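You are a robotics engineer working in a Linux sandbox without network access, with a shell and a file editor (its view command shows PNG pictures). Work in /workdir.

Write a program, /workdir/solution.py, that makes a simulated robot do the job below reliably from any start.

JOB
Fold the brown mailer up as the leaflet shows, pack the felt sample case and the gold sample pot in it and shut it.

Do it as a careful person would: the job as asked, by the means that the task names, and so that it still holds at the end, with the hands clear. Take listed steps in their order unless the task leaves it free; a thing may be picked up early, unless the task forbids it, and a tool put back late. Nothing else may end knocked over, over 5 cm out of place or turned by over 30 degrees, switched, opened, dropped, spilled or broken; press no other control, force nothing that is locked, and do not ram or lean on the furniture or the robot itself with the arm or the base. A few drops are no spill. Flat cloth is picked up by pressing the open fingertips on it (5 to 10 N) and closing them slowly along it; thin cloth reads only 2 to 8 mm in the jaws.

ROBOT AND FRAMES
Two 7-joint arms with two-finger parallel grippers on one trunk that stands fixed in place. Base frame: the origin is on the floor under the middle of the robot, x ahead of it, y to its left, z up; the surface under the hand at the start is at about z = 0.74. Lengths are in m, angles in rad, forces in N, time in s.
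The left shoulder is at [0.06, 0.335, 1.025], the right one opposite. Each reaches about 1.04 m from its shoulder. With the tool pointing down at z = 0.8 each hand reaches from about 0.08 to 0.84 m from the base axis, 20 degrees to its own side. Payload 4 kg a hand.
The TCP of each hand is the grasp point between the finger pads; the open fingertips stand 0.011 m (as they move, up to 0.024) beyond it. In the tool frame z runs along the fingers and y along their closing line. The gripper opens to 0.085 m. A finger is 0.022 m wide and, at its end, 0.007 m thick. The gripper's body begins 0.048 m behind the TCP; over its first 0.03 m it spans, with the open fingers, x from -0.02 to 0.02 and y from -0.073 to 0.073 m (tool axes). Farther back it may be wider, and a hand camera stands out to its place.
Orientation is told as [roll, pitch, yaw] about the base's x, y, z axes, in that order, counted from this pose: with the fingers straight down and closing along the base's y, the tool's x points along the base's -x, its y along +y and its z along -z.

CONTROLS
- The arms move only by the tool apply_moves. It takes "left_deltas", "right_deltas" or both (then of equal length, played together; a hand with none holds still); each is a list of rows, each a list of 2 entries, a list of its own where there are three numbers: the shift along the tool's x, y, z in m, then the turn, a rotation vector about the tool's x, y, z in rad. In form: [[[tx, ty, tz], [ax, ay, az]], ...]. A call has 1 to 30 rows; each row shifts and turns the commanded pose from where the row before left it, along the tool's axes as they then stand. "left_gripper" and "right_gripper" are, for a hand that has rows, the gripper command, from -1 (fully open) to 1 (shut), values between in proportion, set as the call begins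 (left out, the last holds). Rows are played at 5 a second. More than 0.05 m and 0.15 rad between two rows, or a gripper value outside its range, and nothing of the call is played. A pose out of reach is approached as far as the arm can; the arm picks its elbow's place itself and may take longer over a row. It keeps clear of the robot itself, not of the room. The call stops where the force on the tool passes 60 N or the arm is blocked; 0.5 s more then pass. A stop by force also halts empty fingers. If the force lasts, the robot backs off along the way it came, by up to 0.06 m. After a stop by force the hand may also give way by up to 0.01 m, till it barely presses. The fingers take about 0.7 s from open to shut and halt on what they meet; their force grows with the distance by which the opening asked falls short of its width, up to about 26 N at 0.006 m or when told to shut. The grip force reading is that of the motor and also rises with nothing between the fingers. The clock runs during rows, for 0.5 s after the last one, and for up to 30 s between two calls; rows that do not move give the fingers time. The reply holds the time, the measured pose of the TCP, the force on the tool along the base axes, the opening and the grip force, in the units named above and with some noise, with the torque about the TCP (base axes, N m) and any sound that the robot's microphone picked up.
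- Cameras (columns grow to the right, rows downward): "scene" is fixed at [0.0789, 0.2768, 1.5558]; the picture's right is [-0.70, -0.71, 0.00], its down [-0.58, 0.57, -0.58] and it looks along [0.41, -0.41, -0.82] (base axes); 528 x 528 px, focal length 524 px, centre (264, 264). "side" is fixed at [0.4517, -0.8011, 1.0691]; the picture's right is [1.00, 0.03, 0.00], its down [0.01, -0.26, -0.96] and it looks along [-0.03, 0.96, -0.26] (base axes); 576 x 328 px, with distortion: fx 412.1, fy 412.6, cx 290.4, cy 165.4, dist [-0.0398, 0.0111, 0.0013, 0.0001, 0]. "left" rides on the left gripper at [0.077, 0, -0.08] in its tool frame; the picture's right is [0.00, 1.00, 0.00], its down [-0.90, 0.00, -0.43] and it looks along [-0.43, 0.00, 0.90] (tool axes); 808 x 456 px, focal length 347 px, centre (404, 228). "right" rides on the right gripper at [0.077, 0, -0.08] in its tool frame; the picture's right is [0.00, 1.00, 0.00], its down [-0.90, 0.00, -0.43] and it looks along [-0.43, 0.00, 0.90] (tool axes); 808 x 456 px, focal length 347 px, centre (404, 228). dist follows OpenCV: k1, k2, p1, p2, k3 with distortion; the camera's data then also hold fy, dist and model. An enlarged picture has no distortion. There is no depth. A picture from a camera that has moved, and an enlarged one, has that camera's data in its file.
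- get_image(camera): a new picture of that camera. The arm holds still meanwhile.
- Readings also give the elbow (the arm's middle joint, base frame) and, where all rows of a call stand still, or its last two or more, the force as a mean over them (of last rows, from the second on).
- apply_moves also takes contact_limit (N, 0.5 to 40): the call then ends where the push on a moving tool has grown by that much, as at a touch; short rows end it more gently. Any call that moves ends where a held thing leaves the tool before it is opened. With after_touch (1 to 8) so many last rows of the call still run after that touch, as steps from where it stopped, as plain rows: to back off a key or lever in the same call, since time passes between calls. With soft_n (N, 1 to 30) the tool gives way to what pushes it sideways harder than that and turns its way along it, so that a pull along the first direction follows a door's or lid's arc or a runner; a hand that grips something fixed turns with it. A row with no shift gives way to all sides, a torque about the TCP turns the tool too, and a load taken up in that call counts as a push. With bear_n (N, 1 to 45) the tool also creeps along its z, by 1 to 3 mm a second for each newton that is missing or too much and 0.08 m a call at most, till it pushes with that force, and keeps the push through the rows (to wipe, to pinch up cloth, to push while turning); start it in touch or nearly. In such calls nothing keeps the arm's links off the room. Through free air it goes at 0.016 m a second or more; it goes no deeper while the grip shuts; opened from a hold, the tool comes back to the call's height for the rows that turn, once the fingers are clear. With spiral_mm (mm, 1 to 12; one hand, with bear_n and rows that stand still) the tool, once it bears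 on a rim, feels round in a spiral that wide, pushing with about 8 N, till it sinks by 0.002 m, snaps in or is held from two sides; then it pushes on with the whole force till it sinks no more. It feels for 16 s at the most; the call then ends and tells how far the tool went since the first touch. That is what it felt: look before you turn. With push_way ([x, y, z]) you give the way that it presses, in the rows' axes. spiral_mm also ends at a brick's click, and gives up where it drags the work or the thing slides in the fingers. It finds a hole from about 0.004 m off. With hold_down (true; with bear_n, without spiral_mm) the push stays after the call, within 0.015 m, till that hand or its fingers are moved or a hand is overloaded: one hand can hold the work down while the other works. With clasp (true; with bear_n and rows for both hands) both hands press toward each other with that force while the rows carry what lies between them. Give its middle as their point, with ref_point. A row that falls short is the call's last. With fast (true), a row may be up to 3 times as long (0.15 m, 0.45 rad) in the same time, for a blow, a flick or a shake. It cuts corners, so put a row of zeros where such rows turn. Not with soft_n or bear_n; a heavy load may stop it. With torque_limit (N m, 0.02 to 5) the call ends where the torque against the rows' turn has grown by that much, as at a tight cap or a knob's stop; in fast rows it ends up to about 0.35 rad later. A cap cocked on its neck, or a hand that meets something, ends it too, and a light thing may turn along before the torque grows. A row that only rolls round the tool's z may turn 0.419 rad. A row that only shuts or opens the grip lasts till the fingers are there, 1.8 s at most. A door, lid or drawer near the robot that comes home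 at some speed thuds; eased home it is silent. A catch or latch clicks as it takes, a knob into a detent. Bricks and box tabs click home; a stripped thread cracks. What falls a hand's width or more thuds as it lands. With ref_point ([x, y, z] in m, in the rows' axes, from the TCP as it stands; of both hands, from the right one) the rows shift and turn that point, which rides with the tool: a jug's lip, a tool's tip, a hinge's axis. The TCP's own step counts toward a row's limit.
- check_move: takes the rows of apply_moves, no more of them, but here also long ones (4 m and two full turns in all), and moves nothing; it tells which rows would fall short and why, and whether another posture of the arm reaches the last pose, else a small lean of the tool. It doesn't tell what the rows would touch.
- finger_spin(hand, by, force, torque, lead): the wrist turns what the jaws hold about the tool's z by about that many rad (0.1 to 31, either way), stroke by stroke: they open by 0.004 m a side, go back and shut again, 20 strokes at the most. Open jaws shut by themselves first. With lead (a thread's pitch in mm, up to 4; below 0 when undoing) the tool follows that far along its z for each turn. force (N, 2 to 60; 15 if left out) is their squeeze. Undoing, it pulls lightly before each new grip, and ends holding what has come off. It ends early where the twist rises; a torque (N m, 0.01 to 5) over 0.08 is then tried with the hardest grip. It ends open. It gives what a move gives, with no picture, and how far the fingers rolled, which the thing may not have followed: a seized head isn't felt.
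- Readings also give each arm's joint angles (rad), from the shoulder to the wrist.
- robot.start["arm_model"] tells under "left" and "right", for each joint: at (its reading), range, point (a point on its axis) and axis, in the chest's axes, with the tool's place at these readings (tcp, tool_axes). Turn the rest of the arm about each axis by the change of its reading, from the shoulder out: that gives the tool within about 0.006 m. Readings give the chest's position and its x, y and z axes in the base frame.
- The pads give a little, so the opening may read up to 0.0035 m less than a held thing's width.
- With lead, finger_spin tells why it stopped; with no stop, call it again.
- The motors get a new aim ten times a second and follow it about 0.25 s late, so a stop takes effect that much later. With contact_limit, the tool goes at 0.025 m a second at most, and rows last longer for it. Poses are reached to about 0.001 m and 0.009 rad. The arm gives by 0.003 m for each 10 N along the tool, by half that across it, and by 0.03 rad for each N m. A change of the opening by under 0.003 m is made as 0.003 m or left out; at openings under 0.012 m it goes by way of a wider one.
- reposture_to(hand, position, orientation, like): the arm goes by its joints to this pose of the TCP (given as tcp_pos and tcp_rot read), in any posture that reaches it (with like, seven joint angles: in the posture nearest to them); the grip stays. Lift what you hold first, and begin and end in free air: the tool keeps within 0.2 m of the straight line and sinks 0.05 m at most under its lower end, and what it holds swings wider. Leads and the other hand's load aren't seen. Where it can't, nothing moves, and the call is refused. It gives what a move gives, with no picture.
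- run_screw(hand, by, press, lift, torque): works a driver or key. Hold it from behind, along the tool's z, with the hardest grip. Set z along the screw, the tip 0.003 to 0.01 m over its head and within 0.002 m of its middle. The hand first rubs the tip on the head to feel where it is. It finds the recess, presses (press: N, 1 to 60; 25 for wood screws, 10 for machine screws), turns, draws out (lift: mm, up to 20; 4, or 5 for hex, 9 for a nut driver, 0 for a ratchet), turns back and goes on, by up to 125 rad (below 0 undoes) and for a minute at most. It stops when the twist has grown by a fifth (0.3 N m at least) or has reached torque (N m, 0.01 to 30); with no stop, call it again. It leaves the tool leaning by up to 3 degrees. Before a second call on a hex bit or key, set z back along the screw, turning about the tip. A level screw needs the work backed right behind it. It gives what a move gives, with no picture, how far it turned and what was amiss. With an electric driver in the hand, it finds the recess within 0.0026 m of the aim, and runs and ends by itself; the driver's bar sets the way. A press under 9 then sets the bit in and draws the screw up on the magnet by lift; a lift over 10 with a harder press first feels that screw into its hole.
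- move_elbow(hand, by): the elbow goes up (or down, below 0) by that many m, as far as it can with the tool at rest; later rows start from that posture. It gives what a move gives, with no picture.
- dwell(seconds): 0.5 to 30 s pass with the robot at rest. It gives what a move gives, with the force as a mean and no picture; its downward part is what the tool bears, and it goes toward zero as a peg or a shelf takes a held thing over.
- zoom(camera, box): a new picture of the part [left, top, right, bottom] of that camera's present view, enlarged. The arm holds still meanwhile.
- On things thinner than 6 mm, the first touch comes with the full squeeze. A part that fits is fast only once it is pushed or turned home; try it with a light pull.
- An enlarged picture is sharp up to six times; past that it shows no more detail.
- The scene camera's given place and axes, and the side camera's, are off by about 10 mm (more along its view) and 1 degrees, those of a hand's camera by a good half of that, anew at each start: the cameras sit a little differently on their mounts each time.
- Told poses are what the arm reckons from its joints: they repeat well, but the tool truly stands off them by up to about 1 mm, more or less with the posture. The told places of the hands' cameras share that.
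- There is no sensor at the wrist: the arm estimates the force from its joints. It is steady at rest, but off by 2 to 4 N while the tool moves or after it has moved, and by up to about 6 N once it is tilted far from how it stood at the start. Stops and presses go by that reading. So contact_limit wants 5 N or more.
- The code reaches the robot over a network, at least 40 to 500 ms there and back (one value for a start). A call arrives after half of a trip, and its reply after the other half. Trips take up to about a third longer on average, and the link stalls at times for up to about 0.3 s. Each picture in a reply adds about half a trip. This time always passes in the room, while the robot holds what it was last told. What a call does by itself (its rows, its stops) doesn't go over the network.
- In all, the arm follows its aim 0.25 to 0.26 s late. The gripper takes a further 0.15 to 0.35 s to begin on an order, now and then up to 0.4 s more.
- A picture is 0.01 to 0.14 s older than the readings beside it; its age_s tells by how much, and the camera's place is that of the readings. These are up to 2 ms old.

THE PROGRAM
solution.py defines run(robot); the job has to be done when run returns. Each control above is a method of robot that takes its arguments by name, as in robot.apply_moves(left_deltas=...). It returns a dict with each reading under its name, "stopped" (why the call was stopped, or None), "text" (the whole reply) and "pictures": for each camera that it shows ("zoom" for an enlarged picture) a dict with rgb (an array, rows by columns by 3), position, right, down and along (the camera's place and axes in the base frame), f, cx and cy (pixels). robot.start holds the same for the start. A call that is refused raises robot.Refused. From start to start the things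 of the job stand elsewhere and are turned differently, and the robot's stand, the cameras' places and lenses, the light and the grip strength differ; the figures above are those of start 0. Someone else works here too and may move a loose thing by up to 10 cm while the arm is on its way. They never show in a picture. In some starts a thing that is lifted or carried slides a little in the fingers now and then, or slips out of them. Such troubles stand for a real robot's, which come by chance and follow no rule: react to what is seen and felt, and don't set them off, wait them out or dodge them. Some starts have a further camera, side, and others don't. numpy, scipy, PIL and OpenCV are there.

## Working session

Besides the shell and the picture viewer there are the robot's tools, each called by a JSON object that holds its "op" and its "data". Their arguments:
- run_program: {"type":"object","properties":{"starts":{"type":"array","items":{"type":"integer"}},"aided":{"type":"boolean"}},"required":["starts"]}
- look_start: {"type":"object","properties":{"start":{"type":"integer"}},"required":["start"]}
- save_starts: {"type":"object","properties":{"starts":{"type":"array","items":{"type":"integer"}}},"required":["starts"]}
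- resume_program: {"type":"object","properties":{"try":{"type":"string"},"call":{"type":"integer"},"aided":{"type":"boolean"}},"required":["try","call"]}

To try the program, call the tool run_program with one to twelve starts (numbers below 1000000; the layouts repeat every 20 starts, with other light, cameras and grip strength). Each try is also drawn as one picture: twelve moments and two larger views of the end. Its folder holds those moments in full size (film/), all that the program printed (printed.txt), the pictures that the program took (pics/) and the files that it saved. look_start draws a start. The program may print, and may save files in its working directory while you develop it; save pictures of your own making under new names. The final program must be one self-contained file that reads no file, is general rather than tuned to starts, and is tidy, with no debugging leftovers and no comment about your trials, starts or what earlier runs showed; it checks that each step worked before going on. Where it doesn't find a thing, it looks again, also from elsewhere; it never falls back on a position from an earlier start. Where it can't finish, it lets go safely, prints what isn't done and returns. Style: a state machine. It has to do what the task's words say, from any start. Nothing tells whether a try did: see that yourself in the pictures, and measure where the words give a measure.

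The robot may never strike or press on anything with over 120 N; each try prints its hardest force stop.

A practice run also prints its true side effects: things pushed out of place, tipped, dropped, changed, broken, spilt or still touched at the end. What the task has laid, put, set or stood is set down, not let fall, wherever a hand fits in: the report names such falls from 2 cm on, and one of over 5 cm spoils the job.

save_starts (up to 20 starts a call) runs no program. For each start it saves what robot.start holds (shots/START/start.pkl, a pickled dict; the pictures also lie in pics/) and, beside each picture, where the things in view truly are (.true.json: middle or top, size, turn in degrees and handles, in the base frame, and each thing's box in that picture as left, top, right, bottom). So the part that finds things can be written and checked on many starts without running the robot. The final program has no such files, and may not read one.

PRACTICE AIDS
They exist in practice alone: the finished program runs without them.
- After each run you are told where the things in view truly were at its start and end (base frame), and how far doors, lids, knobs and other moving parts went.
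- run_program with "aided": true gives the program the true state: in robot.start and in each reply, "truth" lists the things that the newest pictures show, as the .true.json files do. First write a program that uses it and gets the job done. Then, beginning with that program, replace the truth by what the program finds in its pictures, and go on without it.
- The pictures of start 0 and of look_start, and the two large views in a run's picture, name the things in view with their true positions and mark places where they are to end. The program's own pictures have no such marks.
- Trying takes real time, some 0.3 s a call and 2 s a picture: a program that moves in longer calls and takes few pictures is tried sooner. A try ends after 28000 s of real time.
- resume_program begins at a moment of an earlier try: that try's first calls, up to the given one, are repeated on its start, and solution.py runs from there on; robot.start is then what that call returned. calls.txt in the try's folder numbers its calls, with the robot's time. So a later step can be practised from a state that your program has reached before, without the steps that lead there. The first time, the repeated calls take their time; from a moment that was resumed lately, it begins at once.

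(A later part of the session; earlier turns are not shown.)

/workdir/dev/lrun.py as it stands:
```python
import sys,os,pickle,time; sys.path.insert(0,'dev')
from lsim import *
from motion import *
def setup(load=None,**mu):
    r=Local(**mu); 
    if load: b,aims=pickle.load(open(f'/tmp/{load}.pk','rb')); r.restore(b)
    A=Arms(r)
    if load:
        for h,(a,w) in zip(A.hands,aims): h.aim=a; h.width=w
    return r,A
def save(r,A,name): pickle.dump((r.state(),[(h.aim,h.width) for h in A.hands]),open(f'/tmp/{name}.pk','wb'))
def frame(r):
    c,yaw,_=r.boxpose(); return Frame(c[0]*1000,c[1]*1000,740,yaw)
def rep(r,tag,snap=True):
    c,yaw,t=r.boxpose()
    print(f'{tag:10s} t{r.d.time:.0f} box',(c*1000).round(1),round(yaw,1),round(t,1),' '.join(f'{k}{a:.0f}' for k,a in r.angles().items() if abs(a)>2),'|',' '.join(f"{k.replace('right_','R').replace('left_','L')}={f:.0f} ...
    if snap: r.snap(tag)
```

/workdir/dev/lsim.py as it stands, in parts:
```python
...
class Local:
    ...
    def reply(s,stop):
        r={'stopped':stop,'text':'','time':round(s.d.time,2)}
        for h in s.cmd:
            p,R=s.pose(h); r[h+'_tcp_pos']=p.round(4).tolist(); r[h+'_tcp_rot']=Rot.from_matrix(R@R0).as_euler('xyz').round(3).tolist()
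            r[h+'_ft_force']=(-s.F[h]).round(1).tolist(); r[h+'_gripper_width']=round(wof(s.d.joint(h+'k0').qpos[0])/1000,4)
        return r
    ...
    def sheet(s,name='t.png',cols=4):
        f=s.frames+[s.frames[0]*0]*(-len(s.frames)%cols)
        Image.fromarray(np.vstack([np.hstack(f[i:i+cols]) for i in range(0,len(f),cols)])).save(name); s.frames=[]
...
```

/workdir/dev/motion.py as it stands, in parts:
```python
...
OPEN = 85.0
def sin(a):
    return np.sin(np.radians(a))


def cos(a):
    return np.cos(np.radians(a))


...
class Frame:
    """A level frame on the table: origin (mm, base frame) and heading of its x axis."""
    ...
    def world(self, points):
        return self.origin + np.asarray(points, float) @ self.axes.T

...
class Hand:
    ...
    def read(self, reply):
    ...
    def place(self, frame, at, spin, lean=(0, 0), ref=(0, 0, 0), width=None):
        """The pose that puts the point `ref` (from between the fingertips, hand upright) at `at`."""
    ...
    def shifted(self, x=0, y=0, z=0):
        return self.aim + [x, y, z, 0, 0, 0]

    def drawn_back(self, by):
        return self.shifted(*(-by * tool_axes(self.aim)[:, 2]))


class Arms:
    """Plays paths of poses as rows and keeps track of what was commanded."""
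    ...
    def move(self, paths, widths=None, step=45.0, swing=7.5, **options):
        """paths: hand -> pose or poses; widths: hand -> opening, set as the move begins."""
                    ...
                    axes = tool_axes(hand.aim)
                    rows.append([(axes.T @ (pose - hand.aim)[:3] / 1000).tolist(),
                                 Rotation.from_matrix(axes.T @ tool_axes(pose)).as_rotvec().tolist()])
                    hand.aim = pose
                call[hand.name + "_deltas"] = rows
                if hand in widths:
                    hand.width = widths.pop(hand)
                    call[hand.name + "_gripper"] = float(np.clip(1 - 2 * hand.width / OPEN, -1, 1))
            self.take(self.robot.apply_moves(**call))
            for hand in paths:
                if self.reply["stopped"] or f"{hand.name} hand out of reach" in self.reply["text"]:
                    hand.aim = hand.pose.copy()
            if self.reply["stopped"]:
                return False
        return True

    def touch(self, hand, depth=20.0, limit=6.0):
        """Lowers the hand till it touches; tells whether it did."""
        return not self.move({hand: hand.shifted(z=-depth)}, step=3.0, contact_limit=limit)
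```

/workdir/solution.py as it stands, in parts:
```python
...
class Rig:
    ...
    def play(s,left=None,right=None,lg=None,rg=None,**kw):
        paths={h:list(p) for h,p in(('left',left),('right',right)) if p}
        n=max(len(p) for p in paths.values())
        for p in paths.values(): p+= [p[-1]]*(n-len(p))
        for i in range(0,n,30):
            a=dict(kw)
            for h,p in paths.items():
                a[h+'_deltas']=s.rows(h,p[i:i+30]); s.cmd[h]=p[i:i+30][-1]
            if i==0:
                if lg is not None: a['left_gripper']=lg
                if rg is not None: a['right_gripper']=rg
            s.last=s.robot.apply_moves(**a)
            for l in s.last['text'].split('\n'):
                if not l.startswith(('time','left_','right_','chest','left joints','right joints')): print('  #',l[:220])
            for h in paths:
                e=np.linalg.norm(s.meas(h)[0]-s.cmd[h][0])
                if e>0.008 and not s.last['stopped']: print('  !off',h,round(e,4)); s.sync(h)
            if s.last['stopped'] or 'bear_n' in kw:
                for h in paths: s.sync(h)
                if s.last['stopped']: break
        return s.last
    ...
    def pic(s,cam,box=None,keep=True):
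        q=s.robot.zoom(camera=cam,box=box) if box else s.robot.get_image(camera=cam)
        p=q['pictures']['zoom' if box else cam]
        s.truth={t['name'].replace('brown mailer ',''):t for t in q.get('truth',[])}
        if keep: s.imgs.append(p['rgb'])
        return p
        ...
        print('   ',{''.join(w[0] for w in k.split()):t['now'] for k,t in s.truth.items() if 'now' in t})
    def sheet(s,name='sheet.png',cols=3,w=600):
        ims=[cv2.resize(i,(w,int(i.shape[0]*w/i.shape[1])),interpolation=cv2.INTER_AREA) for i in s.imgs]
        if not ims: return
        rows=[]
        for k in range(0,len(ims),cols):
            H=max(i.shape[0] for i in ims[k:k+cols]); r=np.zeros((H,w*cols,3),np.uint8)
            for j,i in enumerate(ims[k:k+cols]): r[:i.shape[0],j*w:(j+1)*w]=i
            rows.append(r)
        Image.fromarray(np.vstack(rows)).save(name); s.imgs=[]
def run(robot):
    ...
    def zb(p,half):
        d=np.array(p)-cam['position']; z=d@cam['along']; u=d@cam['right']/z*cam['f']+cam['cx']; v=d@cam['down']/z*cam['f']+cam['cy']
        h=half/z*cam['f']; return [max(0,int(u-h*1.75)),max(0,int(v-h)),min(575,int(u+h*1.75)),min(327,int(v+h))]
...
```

View /workdir/t.png

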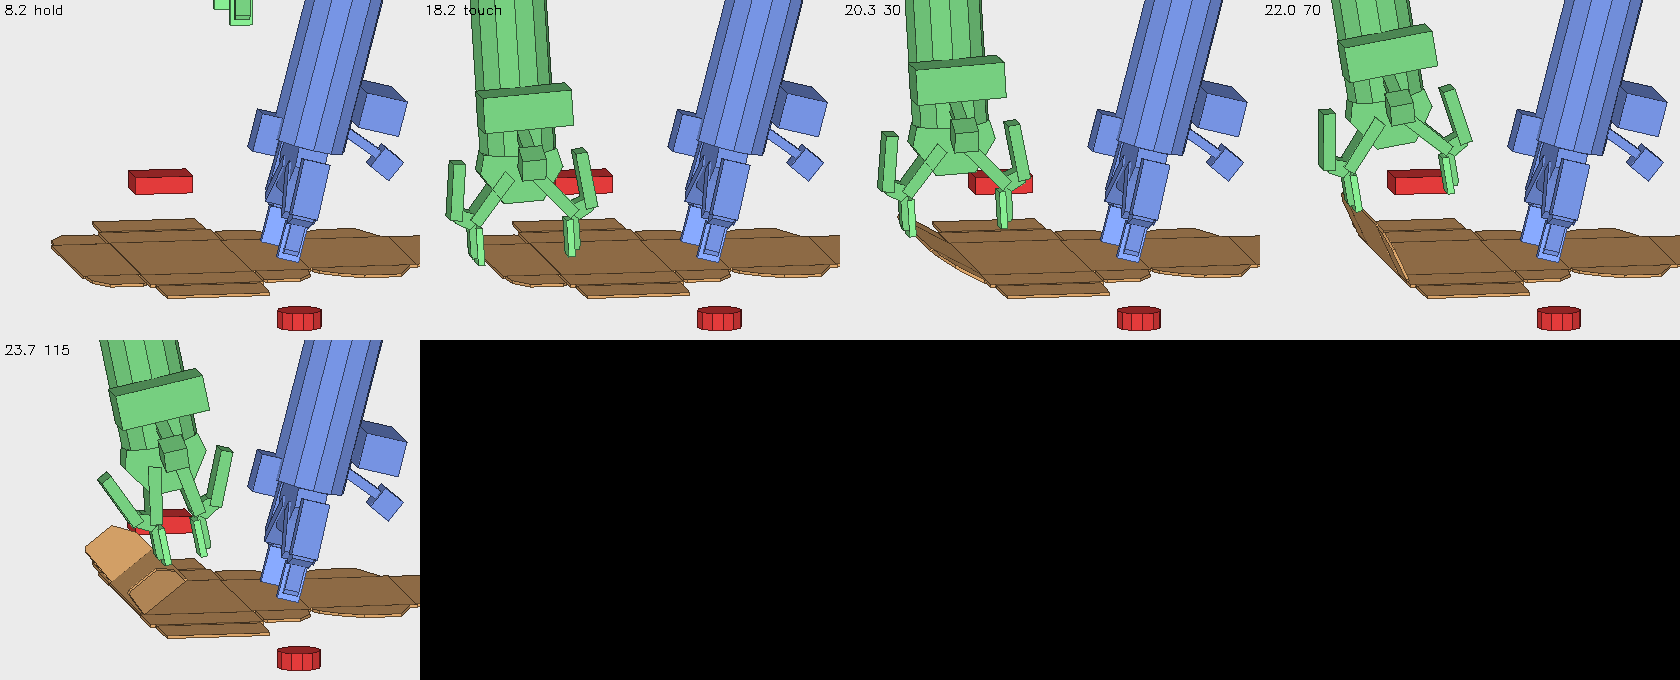

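```bash
cd /workdir; cat > dev/fold.py <<'E'


# ---------------------------------------------------------------- folding
# The mailer's frame: x along the front wall, y toward the lid, z up from the table (mm).

CARD = 2.8
HALF_X, HALF_Y, WALL, LID = 93.2, 56.5, 59.2, 109.3


class Flap:
    """A panel that lies flat beyond a crease: a point of the crease, the way out, its length."""

    def __init__(self, crease, outward, length):
        self.crease, self.outward, self.length = np.array(crease, float), np.array(outward, float), length

    def point(self, angle, radius, below=CARD / 2):
        """A point of its underside when it is raised by this angle."""
        out = radius * cos(angle) + below * sin(angle)
        return np.array([*(self.crease + out * self.outward), CARD / 2 + radius * sin(angle) - below * cos(angle)])

    def way(self, amount):
        return amount * self.outward

    def ref(self, amount):
        return np.array([*(amount * self.outward), 0])


class Folder:
    """The folding moves."""

    def __init__(self, arms):
        self.arms = arms
        self.frame = None

    def note(self, tag):
        pass

    def at(self, hand, *where, **more):
        return hand.place(self.frame, *where, **more)

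    def hold(self, hand, spot, spin, lean, width=OPEN):
        """Presses the blank on the table with both fingertips."""
        self.arms.move({hand: [self.at(hand, (*spot, z), spin, lean, width=width) for z in (90, 16)]}, {hand: width})
        self.arms.touch(hand, 25)
        self.arms.move({hand: hand.shifted(z=-10)}, step=4)

    def let_go(self, hand, height=110):
        self.arms.move({hand: [hand.shifted(z=14), hand.shifted(z=height)]}, step=25)

    def lift(self, hand, flap, spin, angle=62):
        """Presses a finger pad against the flap's edge and swings the edge off the table."""
        def pose(a, radius):
            return self.at(hand, flap.point(a, radius), spin, flap.way(4), flap.ref(OPEN / 2), width=OPEN)
        start = pose(0, flap.length + 6)
        self.arms.move({hand: [start + [0, 0, z, 0, 0, 0] for z in (90, 12)]}, {hand: OPEN})
        self.arms.touch(hand)
        level = np.array([0, 0, hand.aim[2] - 0.5 - start[2], 0, 0, 0])
        arc = [pose(a, flap.length - 7.5) + level for a in (0, 4, 8, 14, *np.linspace(22, angle, 6))]
        self.arms.move({hand: [start + level] + arc}, step=7)
        self.note("lifted")
        self.arms.move({hand: [pose(a, flap.length + 7) for a in (angle - 8, 40, 25)]}, step=20)

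    def front_wall(self, hand):
        flap = Flap((25, -HALF_Y), (0, -1), 58.6)
        self.lift(hand, flap, -360)

        def pose(at):
            return self.at(hand, at, -360, (8, -18), (0, 6.7, 0), width=0)
        self.arms.move({hand: [pose((35, -132, 45)), pose((35, -128, 8))]}, {hand: 0})
        self.note("behind")
        flap = Flap((35, -HALF_Y), (0, -1), 58.6)
        self.arms.move({hand: [pose((35, -108, 8))] + [pose(flap.point(a, 45)) for a in range(30, 166, 15)]}, step=12)
        self.note("creased")
        self.arms.move({hand: [pose(flap.point(a, 48)) for a in (140, 115, 90, 70)] + [pose((35, -100, 90))]}, step=20)

    def swing_lid(self, hand, holder):
        tuck = Flap((20, HALF_Y + WALL + LID), (0, 1), 52.5)
        self.lift(hand, tuck, -360, 66)

        def fork(at):
            return self.at(hand, at, -360, (0, 25), (0, 20, 0), width=40)
        self.arms.move({hand: [fork((20, 287, 45)), fork((20, 280, 8))]}, {hand: 40})
        self.note("fork")

        def grip(back, tip, pull=0):
            root = Flap((20, HALF_Y), (0, 1), 0).point(back, WALL + LID + pull, 0)
            return self.at(hand, root + [0, 22 * cos(back + tip), 22 * sin(back + tip)], -360,
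                           (0, 90 - back - tip), width=CARD)
        self.arms.move({hand: [fork((20, 264, 12)), fork((20, 252, 17))]}, step=8)
        self.note("forked")
        self.arms.move({hand: grip(0, 65)}, {hand: 0}, step=5)
        self.note("pinched")
        self.let_go(holder, 30)
        self.arms.move({holder: self.at(holder, (150, 0, 30), -360, (25, 0))})
        self.hold(holder, (150, 0), -360, (25, 0))
        self.note("side hold")
        self.arms.move({hand: [grip(b, 65 - 0.45 * b, min(b / 15, 3)) for b in range(10, 141, 10)]}, step=25)
        self.note("swung")
        self.arms.move({hand: [grip(b, 5, 0) for b in (120, 100, 80, 68)]}, step=25)
        self.arms.move({}, {hand: 40})
        self.arms.move({hand: hand.drawn_back(60)})
        self.note("let go")

    def back_wall(self, hand):
        flap = Flap((-10, HALF_Y), (0, 1), WALL)

        def pose(at, lean):
            return self.at(hand, at, -270, (0, lean), (0, -11, 0), width=0)
        self.arms.move({hand: [pose((60, 200, 260), 10), pose((0, 170, 100), 25), pose((-10, 135, 36), 30)]}, {hand: 0})
        self.note("behind")
        self.arms.move({hand: [pose(flap.point(a, 45), np.interp(a, (90, 150), (30, 10))) for a in range(60, 166, 15)]}, step=12)
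        self.note("creased")
        self.arms.move({hand: [pose(flap.point(a, 45), np.interp(a, (90, 150), (30, 10))) for a in (140, 115, 90, 70)] + [pose((0, 130, 60), 25)]}, step=20)
E
cat >> dev/lrun.py <<'E'
exec(open('dev/fold.py').read())
def folder(r,A):
    f=Folder(A); f.frame=frame(r); f.note=lambda t: rep(r,t); return f
E
cat > dev/l1.py <<'E'
from lrun import *
r,A=setup(); L,R=A.hands; f=folder(r,A)
r.views=[(70,15)]; r.kw=dict(scale=800,at=(0,60,120))
A.move({R:f.at(R,(100,-100,150),-360),L:f.at(L,(100,77,150),-360)})
f.hold(L,(5,80),-360,(20,0))
f.front_wall(R); f.note('front')
A.move({R:f.at(R,(90,100,150),-360,(15,0))})
f.swing_lid(R,L); f.frame=frame(r)
f.back_wall(R); f.note('back'); save(r,A,'walls')
r.sheet()
E
time python3 dev/l1.py
```

```text
lifted     t19 box [ 4.512e+02 -2.000e-01  7.414e+02] -89.8 0.0 front58 | Lpad1:base=9 Lpad0:lid=8 Rpad0:table=5 Rpad0:front=13
behind     t22 box [ 4.511e+02 -2.000e-01  7.414e+02] -89.8 0.0 front27 | Lpad1:base=8 Rpad0:front=9 Lpad0:lid=8
creased    t25 box [ 4.511e+02 -2.000e-01  7.414e+02] -89.8 0.0 front160 rfe-90 lfe-90 | Lpad1:base=8 Lpad0:lid=8 Rback1:front=3 Rpad1:front=34 Rpad0:front=5
front      t27 box [ 4.512e+02 -3.000e-01  7.414e+02] -89.7 0.0 front86 rfe-45 lfe-45 | Lpad1:base=8 Rpad0:front=1 Rpad1:front=10 Lpad0:lid=8 Rback1:front=1
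lifted     t35 box [4.493e+02 3.000e-01 7.414e+02] -90.0 0.0 front85 tuck62 rfe-45 lfe-45 | Lpad1:base=8 Lpad0:lid=9 Rpad1:table=13 Rpad1:tuck=19
fork       t38 box [4.494e+02 3.000e-01 7.414e+02] -90.0 0.0 front84 tuck29 rfe-45 lfe-45 | Lpad1:base=8 Lpad0:lid=8 Rpad1:tuck=8
forked     t39 box [4.494e+02 3.000e-01 7.414e+02] -90.0 0.0 front84 tuck45 rfe-45 lfe-45 | Lpad1:base=8 Lpad0:lid=8 Rpad1:tuck=1
pinched    t40 box [4.494e+02 3.000e-01 7.414e+02] -90.0 0.0 front84 tuck65 rfe-45 lfe-45 | Lpad1:base=8 Lpad0:lid=8 Rpad1:tuck=11 Rpad0:tuck=15
side hold  t46 box [4.498e+02 6.000e-01 7.414e+02] -90.1 0.0 front84 tuck65 rfe-45 lfe-45 | Lpad1:base=6 Lpad0:lid=6 Rpad0:tuck=16 Rpad1:tuck=16 Lpad0:lin=7 Lpad1:lin=5 Lpad1:ltop=3 Lpad0:ltop=1
swung      t52 box [448.2   0.9 751.6] -90.5 0.0 front84 back129 lid20 tuck-7 rfe-45 rout-3 lfe-45 lout-9 ltop3 lin6 | Rpad0:tuck=41 Rpad1:tuck=40 Lpad0:ltop=1 Lpad1:ltop=2 Lpad0:lin=8 Lpad1:lin=7
let go     t57 box [ 4.488e+02 -1.000e-01  7.414e+02] -90.3 0.0 front84 back62 lid5 tuck27 rfe-45 lfe-45 | Rpad0:tuck=37 Rpad1:tuck=32 Lpad1:ltop=2 Lpad0:lin=8 Lpad1:lin=8 Lpad0:lbe=2
behind     t61 box [ 4.488e+02 -1.000e-01  7.414e+02] -90.3 0.0 front84 back62 lid5 tuck28 rfe-45 lfe-45 | Lpad0:lin=8 Lpad1:lin=8
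creased    t65 box [ 4.480e+02 -1.000e-01  7.414e+02] -90.6 0.0 front83 back159 lid-10 tuck29 rfe-44 rbe-90 lfe-45 lbe-90 | Lpad0:lin=8 Lpad1:lin=8 Rpad0:back=14 Rpad1:back=15 Lpad0:lbe=1
back       t67 box [ 4.478e+02 -1.000e-01  7.414e+02] -90.6 0.0 front83 back83 lid9 tuck29 rfe-44 rbe-45 lfe-44 lbe-45 | Rpad0:back=3 Rpad1:back=4 Lpad0:lin=8 Lpad1:lin=8
real	0m23.302s
user	0m23.123s
sys	0m0.193s
```

View /workdir/t.png

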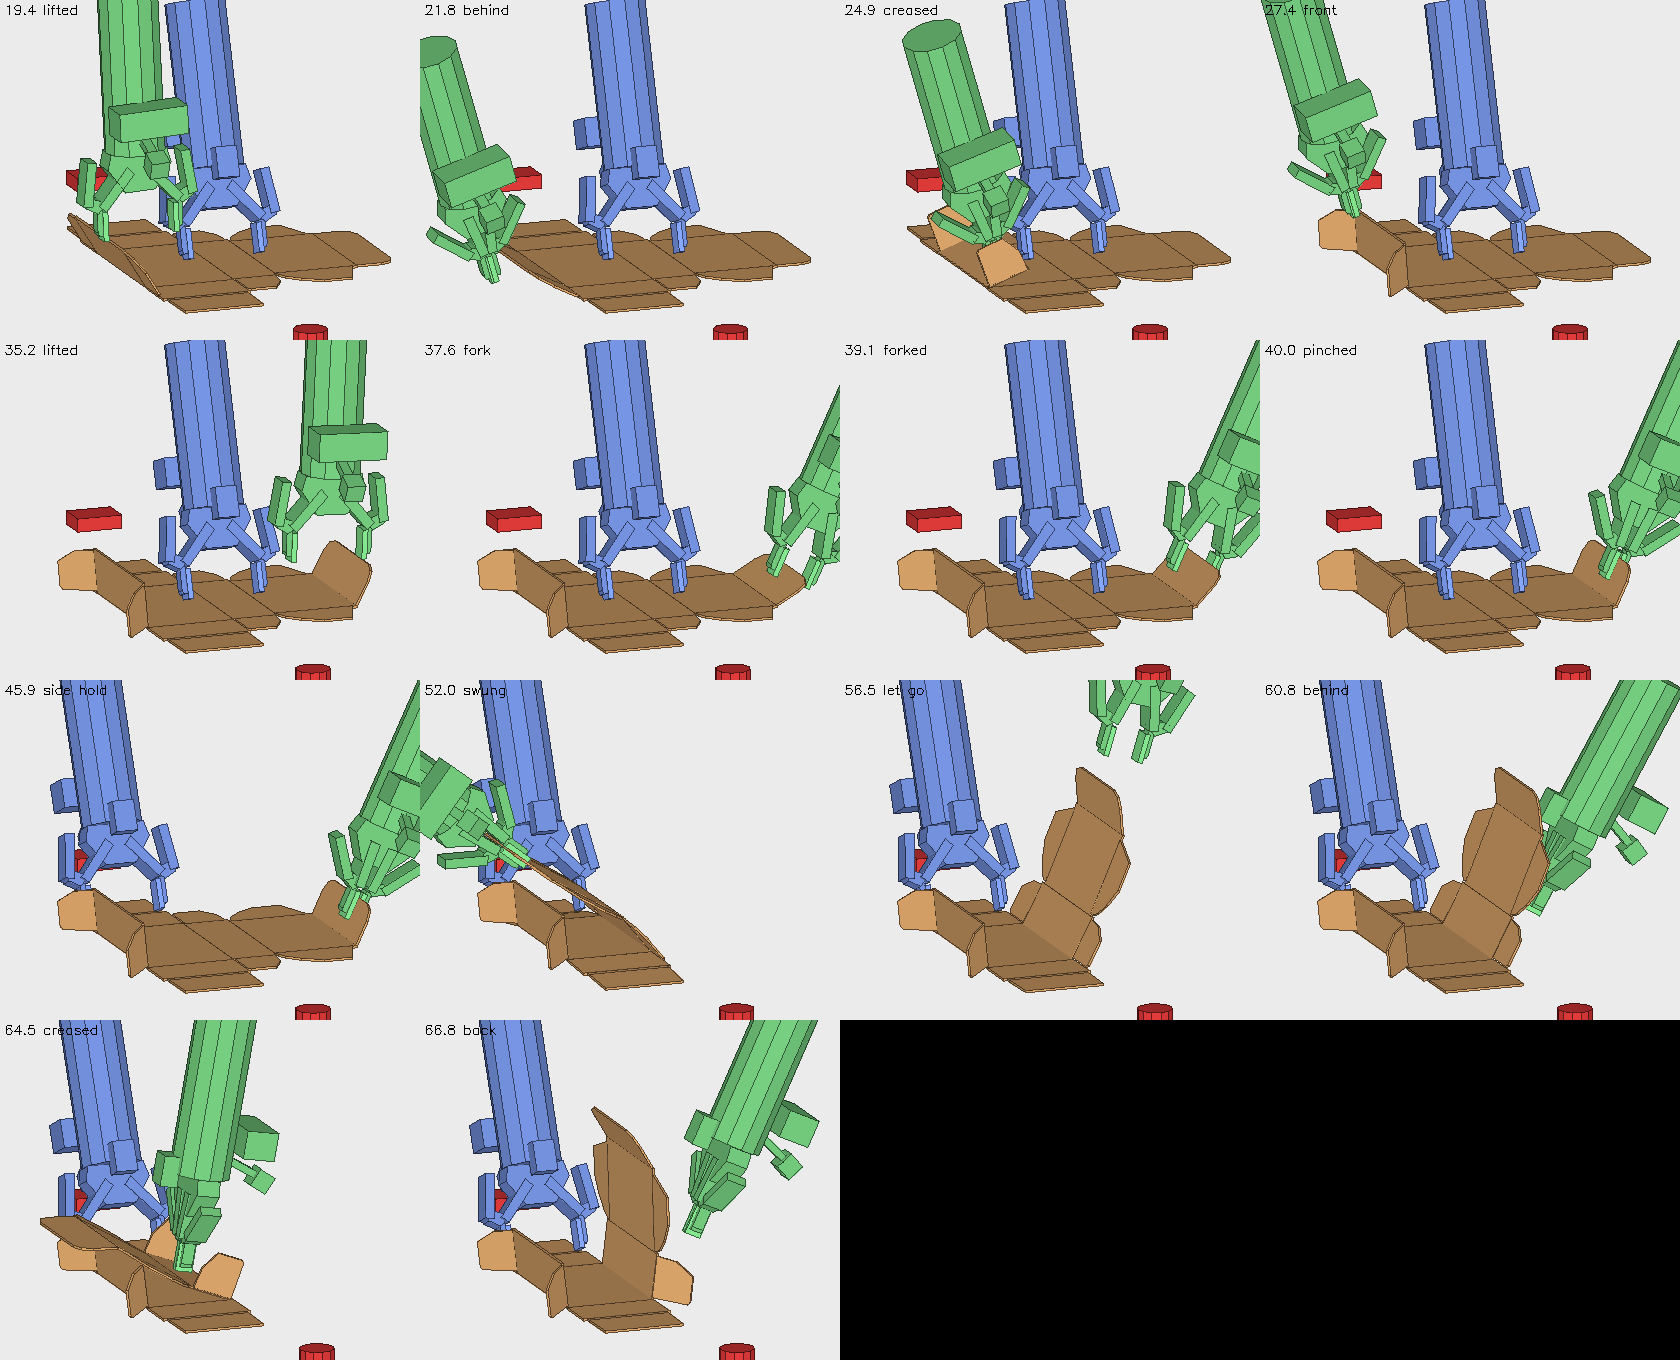

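```bash
cd /workdir; cat > dev/real.py <<'E'


# ---- development helpers
from PIL import Image
from scipy.optimize import least_squares
SHORT={'front wall':'front','back wall':'back','lid':'lid','tuck flap':'tuck'}
for _s in('left','right'):
    for _k,_v in {'front ear':'fe','back ear':'be','lid wing':'wing','outer wall':'out','wall top':'top','inner wall':'in'}.items(): SHORT[_s+' '+_k]=_s[0]+_v
class Spy:
    def __init__(s,robot): s.r=robot; s.start=robot.start; s.Refused=robot.Refused; s.n=0
    def __getattr__(s,k):
        def call(**a):
            q=getattr(s.r,k)(**a); s.n+=1
            if k in('apply_moves','reposture_to'):
                for l in q['text'].split('\n'):
                    if l.strip() and not l.startswith(('time','left_','right_','chest','left joints','right joints')) and not (a.get('contact_limit') and 'touch' in l): print('  #',s.n,l[:200])
            return q
        return call
class Dev:
    def __init__(s,robot):
        s.robot=Spy(robot); s.arms=Arms(s.robot); s.imgs=[]; s.yaw=None; s.at=np.array([430,0,800.]); s.cams=['side']; s.half=170
        s.campics={}
    def cam(s,name):
        if name not in s.campics: s.campics[name]=s.robot.get_image(camera=name)['pictures'][name]
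        return s.campics[name]
    def pic(s,name,tag=''):
        if name in('left','right'): q=s.robot.get_image(camera=name); im=q['pictures'][name]['rgb']
        else:
            c=s.cam(name); d=s.at/1000-c['position']; z=d@c['along']; u=d@c['right']/z*c['f']+c['cx']; v=d@c['down']/z*c['f']+c['cy']; h=s.half/1000/z*c['f']; H,W=c['rgb'].shape[:2]
            q=s.robot.zoom(camera=name,box=[max(0,int(u-h*1.25)),max(0,int(v-h)),min(W-1,int(u+h*1.25)),min(H-1,int(v+h))]); im=q['pictures']['zoom']['rgb']
        im=cv2.resize(im,(420,int(420*im.shape[0]/im.shape[1])),interpolation=cv2.INTER_AREA); im=np.clip(im*(130/np.median(im)),0,255).astype('uint8')
        cv2.putText(im,tag,(4,16),0,0.55,(255,0,0),2); s.imgs.append(im)
        return {t['name'].replace('brown mailer ',''):t for t in q.get('truth',[])}
    def note(s,tag):
        T={}
        for c in s.cams: T.update(s.pic(c,tag))
        s.T=T; b=T.get('brown mailer',{})
        print(f'{tag:9s} #{s.robot.n} t{s.arms.reply["time"]:.0f}',b.get('centre'),b.get('yaw'),b.get('tilt'),' '.join(f'{SHORT[k]}{t["now"]:.0f}' for k,t in sorted(T.items()) if k in SHORT and abs(t['now'])>2),
              *[f'{h.name[0].upper()}{h.force.round().astype(int).tolist()}w{h.opening:.0f}'.replace(' ','') for h in s.arms.hands])
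    def frame(s):
        T={}
        for c in('side','scene'):
            T.update({t['name'].replace('brown mailer ',''):t for t in s.robot.get_image(camera=c).get('truth',[])})
        b=T['brown mailer']; K={'front wall':(0,-56.5),'back wall':(0,56.5),'left outer wall':(-93.2,0),'right outer wall':(93.2,0)}
        for k,sg in(('left',-1),('right',1)):
            if abs(T.get(k+' outer wall',{}).get('now',9))<1: K[k+' wall top']=(sg*152.3,0); K[k+' inner wall']=(sg*159.1,0)
        def f(p):
            F=Frame(p[0],p[1],0,p[2]); e=[F.world([*v,0])[:2]-np.array(T[k]['pivot'][:2])*1000 for k,v in K.items() if k in T]
            return np.concatenate(e+[p[:2]-np.array(b['centre'][:2])*1000,[p[2]-b['yaw']]])
        p=least_squares(f,[b['centre'][0]*1000,b['centre'][1]*1000,b['yaw']]).x; print('frame',p.round(1)); s.at=np.array([p[0]+30,p[1],830]); s.T=T
        return Frame(p[0],p[1],740,p[2])
    def sheet(s,name='sheet.png',cols=4):
        if not s.imgs: return
        H=max(i.shape[0] for i in s.imgs); f=[np.pad(i,((0,H-i.shape[0]),(0,0),(0,0))) for i in s.imgs]; f+=[f[0]*0]*(-len(f)%cols)
        Image.fromarray(np.vstack([np.hstack(f[i:i+cols]) for i in range(0,len(f),cols)])).save(name); s.imgs=[]
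def run(robot):
    d=Dev(robot); f=Folder(d.arms); f.note=d.note
    try: trial(d,f,d.arms,*d.arms.hands)
    finally: d.sheet()
E
python3 - <<'E'
import re
s=open('/workdir/dev/fold.py').read()
s=s.replace("[grip(b, 65 - 0.45 * b, min(b / 15, 3)) for b in range(10, 141, 10)]","[grip(b, 65 - 0.7 * b, min(b / 15, 3)) for b in range(10, 131, 10)]")
s=s.replace("[grip(b, 5, 0) for b in (120, 100, 80, 68)]","[grip(b, 0.6 * (85 - b), 0) for b in (115, 100, 80, 64)]")
open('/workdir/dev/fold.py','w').write(s)
E
cat > dev/t1.py <<'E'
def trial(d,f,A,L,R):
    f.frame=d.frame()
    A.move({R:f.at(R,(100,-100,200),-360),L:f.at(L,(100,77,200),-360)})
    f.hold(L,(5,80),-360,(20,0)); d.note('hold')
    old=f.frame; f.frame=Frame(425,0,740,-90); goal=f.at(L,(5,80,0),-360,(20,0)); goal[2]=L.aim[2]
    A.move({L:goal},step=12,swing=3); d.note('dragged'); f.frame=d.frame()
    f.front_wall(R); f.note('front')
    A.move({R:f.at(R,(90,100,150),-360,(15,0))})
    f.frame=Frame(385,0,740,-90); goal=f.at(L,(5,80,0),-360,(20,0)); goal[2]=L.aim[2]
    A.move({L:goal},step=12,swing=3); f.frame=d.frame()
    f.swing_lid(R,L); f.frame=d.frame()
    f.back_wall(R); f.note('back')
E
cat dev/motion.py dev/fold.py dev/real.py dev/t1.py > solution.py
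```

```text
(no output)
```

{"op": "run_program", "data": {"starts": [14], "aided": true}}

```text
start 14: the program ran to its end; ended at 86 s after 59 calls; force stops 0; side effects: assay box left roll is still touched; picture: runs/020_start14/film.png
truly, at the start (base frame, m): brown mailer middle [0.466, -0.018, 0.741], turned -97.0 degrees; felt sample case middle [0.491, 0.345, 0.748], turned 49.0 degrees; brown mailer inside top [0.47, -0.018, 0.743], turned -97.0 degrees; gold sample pot middle [0.426, -0.306, 0.748], turned 153.0 degrees; brown mailer left inner wall middle [0.488, 0.169, 0.741], turned to 0.0 degrees (shut 90.0, open 0.0); brown mailer left wall top middle [0.484, 0.137, 0.741], turned to 0.0 degrees (shut 90.0, open 0.0); brown mailer left outer wall middle [0.481, 0.105, 0.741], turned to -0.0 degrees (shut 90.0, open 0.0); brown mailer left back ear middle [0.564, 0.087, 0.741], turned to 0.0 degrees (shut 90.0, open 0.0); brown mailer left front ear middle [0.396, 0.106, 0.741], turned to -0.0 degrees (shut 90.0, open 0.0); brown mailer left lid wing middle [0.649, 0.066, 0.741], turned to 0.0 degrees (shut 90.0, open 0.0); brown mailer right inner wall middle [0.445, -0.205, 0.741], turned to 0.0 degrees (shut 90.0, open 0.0); brown mailer right wall top middle [0.448, -0.172, 0.741], turned to 0.0 degrees (shut 90.0, open 0.0); brown mailer back wall middle [0.552, -0.028, 0.741], turned to -0.0 degrees (shut 90.0, open 0.0); brown mailer right outer wall middle [0.452, -0.14, 0.741], turned to -0.0 degrees (shut 90.0, open 0.0); brown mailer right back ear middle [0.537, -0.141, 0.741], turned to 0.0 degrees (shut 90.0, open 0.0); brown mailer front wall middle [0.381, -0.008, 0.741], turned to 0.0 degrees (shut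 90.0, open 0.0)
truly, at the end (base frame, m): brown mailer middle [0.401, -0.001, 0.742], turned -91.0 degrees; felt sample case middle [0.491, 0.345, 0.748], turned 49.0 degrees; brown mailer inside top [0.405, -0.001, 0.743], turned -91.0 degrees; gold sample pot middle [0.426, -0.306, 0.748], turned 153.0 degrees; brown mailer left wall top middle [0.403, 0.155, 0.741], turned to -0.1 degrees (shut 90.0, open 0.0); brown mailer left outer wall middle [0.402, 0.122, 0.741], turned to -0.1 degrees (shut 90.0, open 0.0); brown mailer left inner wall middle [0.403, 0.188, 0.741], turned to 0.2 degrees (shut 90.0, open 0.0); brown mailer left back ear middle [0.487, 0.113, 0.742], turned to 0.2 degrees (shut 90.0, open 0.0); brown mailer lid middle [0.571, -0.003, 0.742], turned to -0.1 degrees (shut 90.0, open 0.0); brown mailer back wall middle [0.487, -0.002, 0.742], turned to 0.1 degrees (shut 90.0, open 0.0); brown mailer left front ear middle [0.318, 0.115, 0.742], turned to 0.1 degrees (shut 90.0, open 0.0); brown mailer tuck flap middle [0.652, -0.004, 0.742], turned to 0.6 degrees (shut 90.0, open 0.0); brown mailer right lid wing middle [0.571, -0.106, 0.742], turned to 0.3 degrees (shut 90.0, open 0.0); brown mailer left lid wing middle [0.573, 0.101, 0.742], turned to 0.1 degrees (shut 90.0, open 0.0); brown mailer right back ear middle [0.484, -0.117, 0.742], turned to 0.3 degrees (shut 90.0, open 0.0); brown mailer front wall middle [0.315, 0.001, 0.742], turned to 0.8 degrees (shut 90.0, open 0.0)
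truly, parts that move: brown mailer left inner wall turns from 90 (shut) to 0 (open) degrees: 0 at the start, 0 to 0.2 on the way, 0.2 at the end; brown mailer left wall top turns from 90 (shut) to 0 (open) degrees: 0 at the start, -0.1 to 0 on the way, -0.1 at the end; brown mailer left outer wall turns from 90 (shut) to 0 (open) degrees: -0 at the start, -0.1 to 0.1 on the way, -0.1 at the end; brown mailer left back ear turns from 90 (shut) to 0 (open) degrees: 0 at the start, 0 to 0.2 on the way, 0.2 at the end; brown mailer left front ear turns from 90 (shut) to 0 (open) degrees: -0 at the start, -0 to 0.1 on the way, 0.1 at the end; brown mailer left lid wing turns from 90 (shut) to 0 (open) degrees: 0 at the start, 0 to 0.1 on the way, 0.1 at the end; brown mailer right inner wall turns from 90 (shut) to 0 (open) degrees: 0 at the start, 0 to 0 on the way, 0 at the end; brown mailer right wall top turns from 90 (shut) to 0 (open) degrees: 0 at the start, 0 to 0 on the way, 0 at the end
d   #11 t17 [0.439, -0.003, 0.741] -92.0 0  L[4,-2,10]w87 R[0,0,-1]w85
frame [438.6  -2.7 -92.1]
  # 15 stopped in row 7 (right hand): the force on the tool changed by as much as was asked; the commanded pose now lies on the row's line, as far along as the tool got
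lifted    #17 t26 [0.446, -0.002, 0.741] -91.0 0  L[1,1,3]w86 R[0,0,0]w85
behind    #20 t29 [0.446, -0.002, 0.741] -91.0 0  L[1,1,3]w86 R[-1,-2,-1]w0
creased   #22 t33 [0.446, -0.002, 0.741] -91.0 0  L[1,1,3]w86 R[0,-2,-1]w0
front     #24 t36 [0.446, -0.002, 0.741] -91.0 0  L[1,1,3]w86 R[1,-4,-2]w0
frame [427.6  -2.4 -90.2]
  # 30 stopped in row 7 (right hand): the force on the tool changed by as much as was asked; the commanded pose now lies on the row's line, as far along as the tool got
lifted    #32 t48 [0.4, -0.001, 0.741] -91.0 0 back2 lid10 tuck4 L[-2,1,4]w86 R[3,-2,-1]w85
  # 34 right hand out of reach, approached as far as the arm can: row 1 (row 1: the arm is stretched; short by 0.006 m and 0.035 rad)
fork      #35 t51 [0.4, -0.001, 0.741] -91.0 0  L[-1,1,4]w85 R[0,-2,-1]w40
  # 36 right hand out of reach, approached as far as the arm can: row 1 (row 1: joint 4 at its end (1 is at the shoulder); short by 0.004 m and 0.087 rad)
forked    #37 t52 [0.4, -0.001, 0.741] -91.0 0  L[-1,1,3]w85 R[1,-2,-1]w40
  # 38 right hand out of reach, approached as far as the arm can: row 1 (row 1: joint 4 at its end (1 is at the shoulder); short by 0.001 m and 0.087 rad)
pinched   #39 t54 [0.4, -0.001, 0.741] -91.0 0  L[-1,1,3]w85 R[1,-2,-1]w0
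  # 43 stopped in row 8 (left hand): the force on the tool changed by as much as was asked; the commanded pose now lies on the row's line, as far along as the tool got
side hold #45 t62 [0.401, 0.0, 0.742] -91.0 0  L[-5,2,18]w87 R[0,0,-1]w0
  # 46 right hand out of reach, approached as far as the arm can: row 1 (row 1: joint 4 at its end (1 is at the shoulder); short by 0.013 m and 0.105 rad)
swung     #47 t64 [0.401, -0.001, 0.742] -91.0 0  L[-5,2,18]w87 R[-1,-1,-1]w0
let go    #51 t72 [0.401, -0.001, 0.742] -91.0 0  L[-6,2,19]w87 R[0,0,-1]w40
frame [ 4.007e+02 -4.000e-01 -9.080e+01]
  # 54 right hand out of reach, approached as far as the arm can: row 16 (row 16: joint 6 at its end (1 is at the shoulder); short by 0.02 m and 0.035 rad)
behind    #55 t77 [0.401, -0.001, 0.742] -91.0 0  L[-5,2,20]w87 R[0,0,-2]w0
creased   #57 t82 [0.401, -0.001, 0.742] -91.0 0  L[-5,2,19]w87 R[-2,-1,0]w0
back      #59 t85 [0.401, -0.001, 0.742] -91.0 0  L[-6,2,20]w87 R[-1,-1,-1]w0
```

```bash
cd /workdir; cut -c1-220 runs/020_start14/printed.txt | head -14; ls runs/020_start14
```

```text
frame [466.4 -17.7 -96.6]
  # 6 stopped in row 7 (left hand): the force on the tool changed by as much as was asked; the commanded pose now lies on the row's line, as far along as the tool got
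hold      #9 t15 [0.467, -0.018, 0.741] -97.0 0  L[-5,2,16]w86 R[0,0,-1]w85
dragged   #11 t17 [0.439, -0.003, 0.741] -92.0 0  L[4,-2,10]w87 R[0,0,-1]w85
frame [438.6  -2.7 -92.1]
  # 15 stopped in row 7 (right hand): the force on the tool changed by as much as was asked; the commanded pose now lies on the row's line, as far along as the tool got
lifted    #17 t26 [0.446, -0.002, 0.741] -91.0 0  L[1,1,3]w86 R[0,0,0]w85
behind    #20 t29 [0.446, -0.002, 0.741] -91.0 0  L[1,1,3]w86 R[-1,-2,-1]w0
creased   #22 t33 [0.446, -0.002, 0.741] -91.0 0  L[1,1,3]w86 R[0,-2,-1]w0
front     #24 t36 [0.446, -0.002, 0.741] -91.0 0  L[1,1,3]w86 R[1,-4,-2]w0
frame [427.6  -2.4 -90.2]
  # 30 stopped in row 7 (right hand): the force on the tool changed by as much as was asked; the commanded pose now lies on the row's line, as far along as the tool got
lifted    #32 t48 [0.4, -0.001, 0.741] -91.0 0 back2 lid10 tuck4 L[-2,1,4]w86 R[3,-2,-1]w85
  # 34 right hand out of reach, approached as far as the arm can: row 1 (row 1: the arm is stretched; short by 0.006 m and 0.035 rad)
calls.txt
film
film.png
pics
printed.txt
sheet.png
solution.py
```

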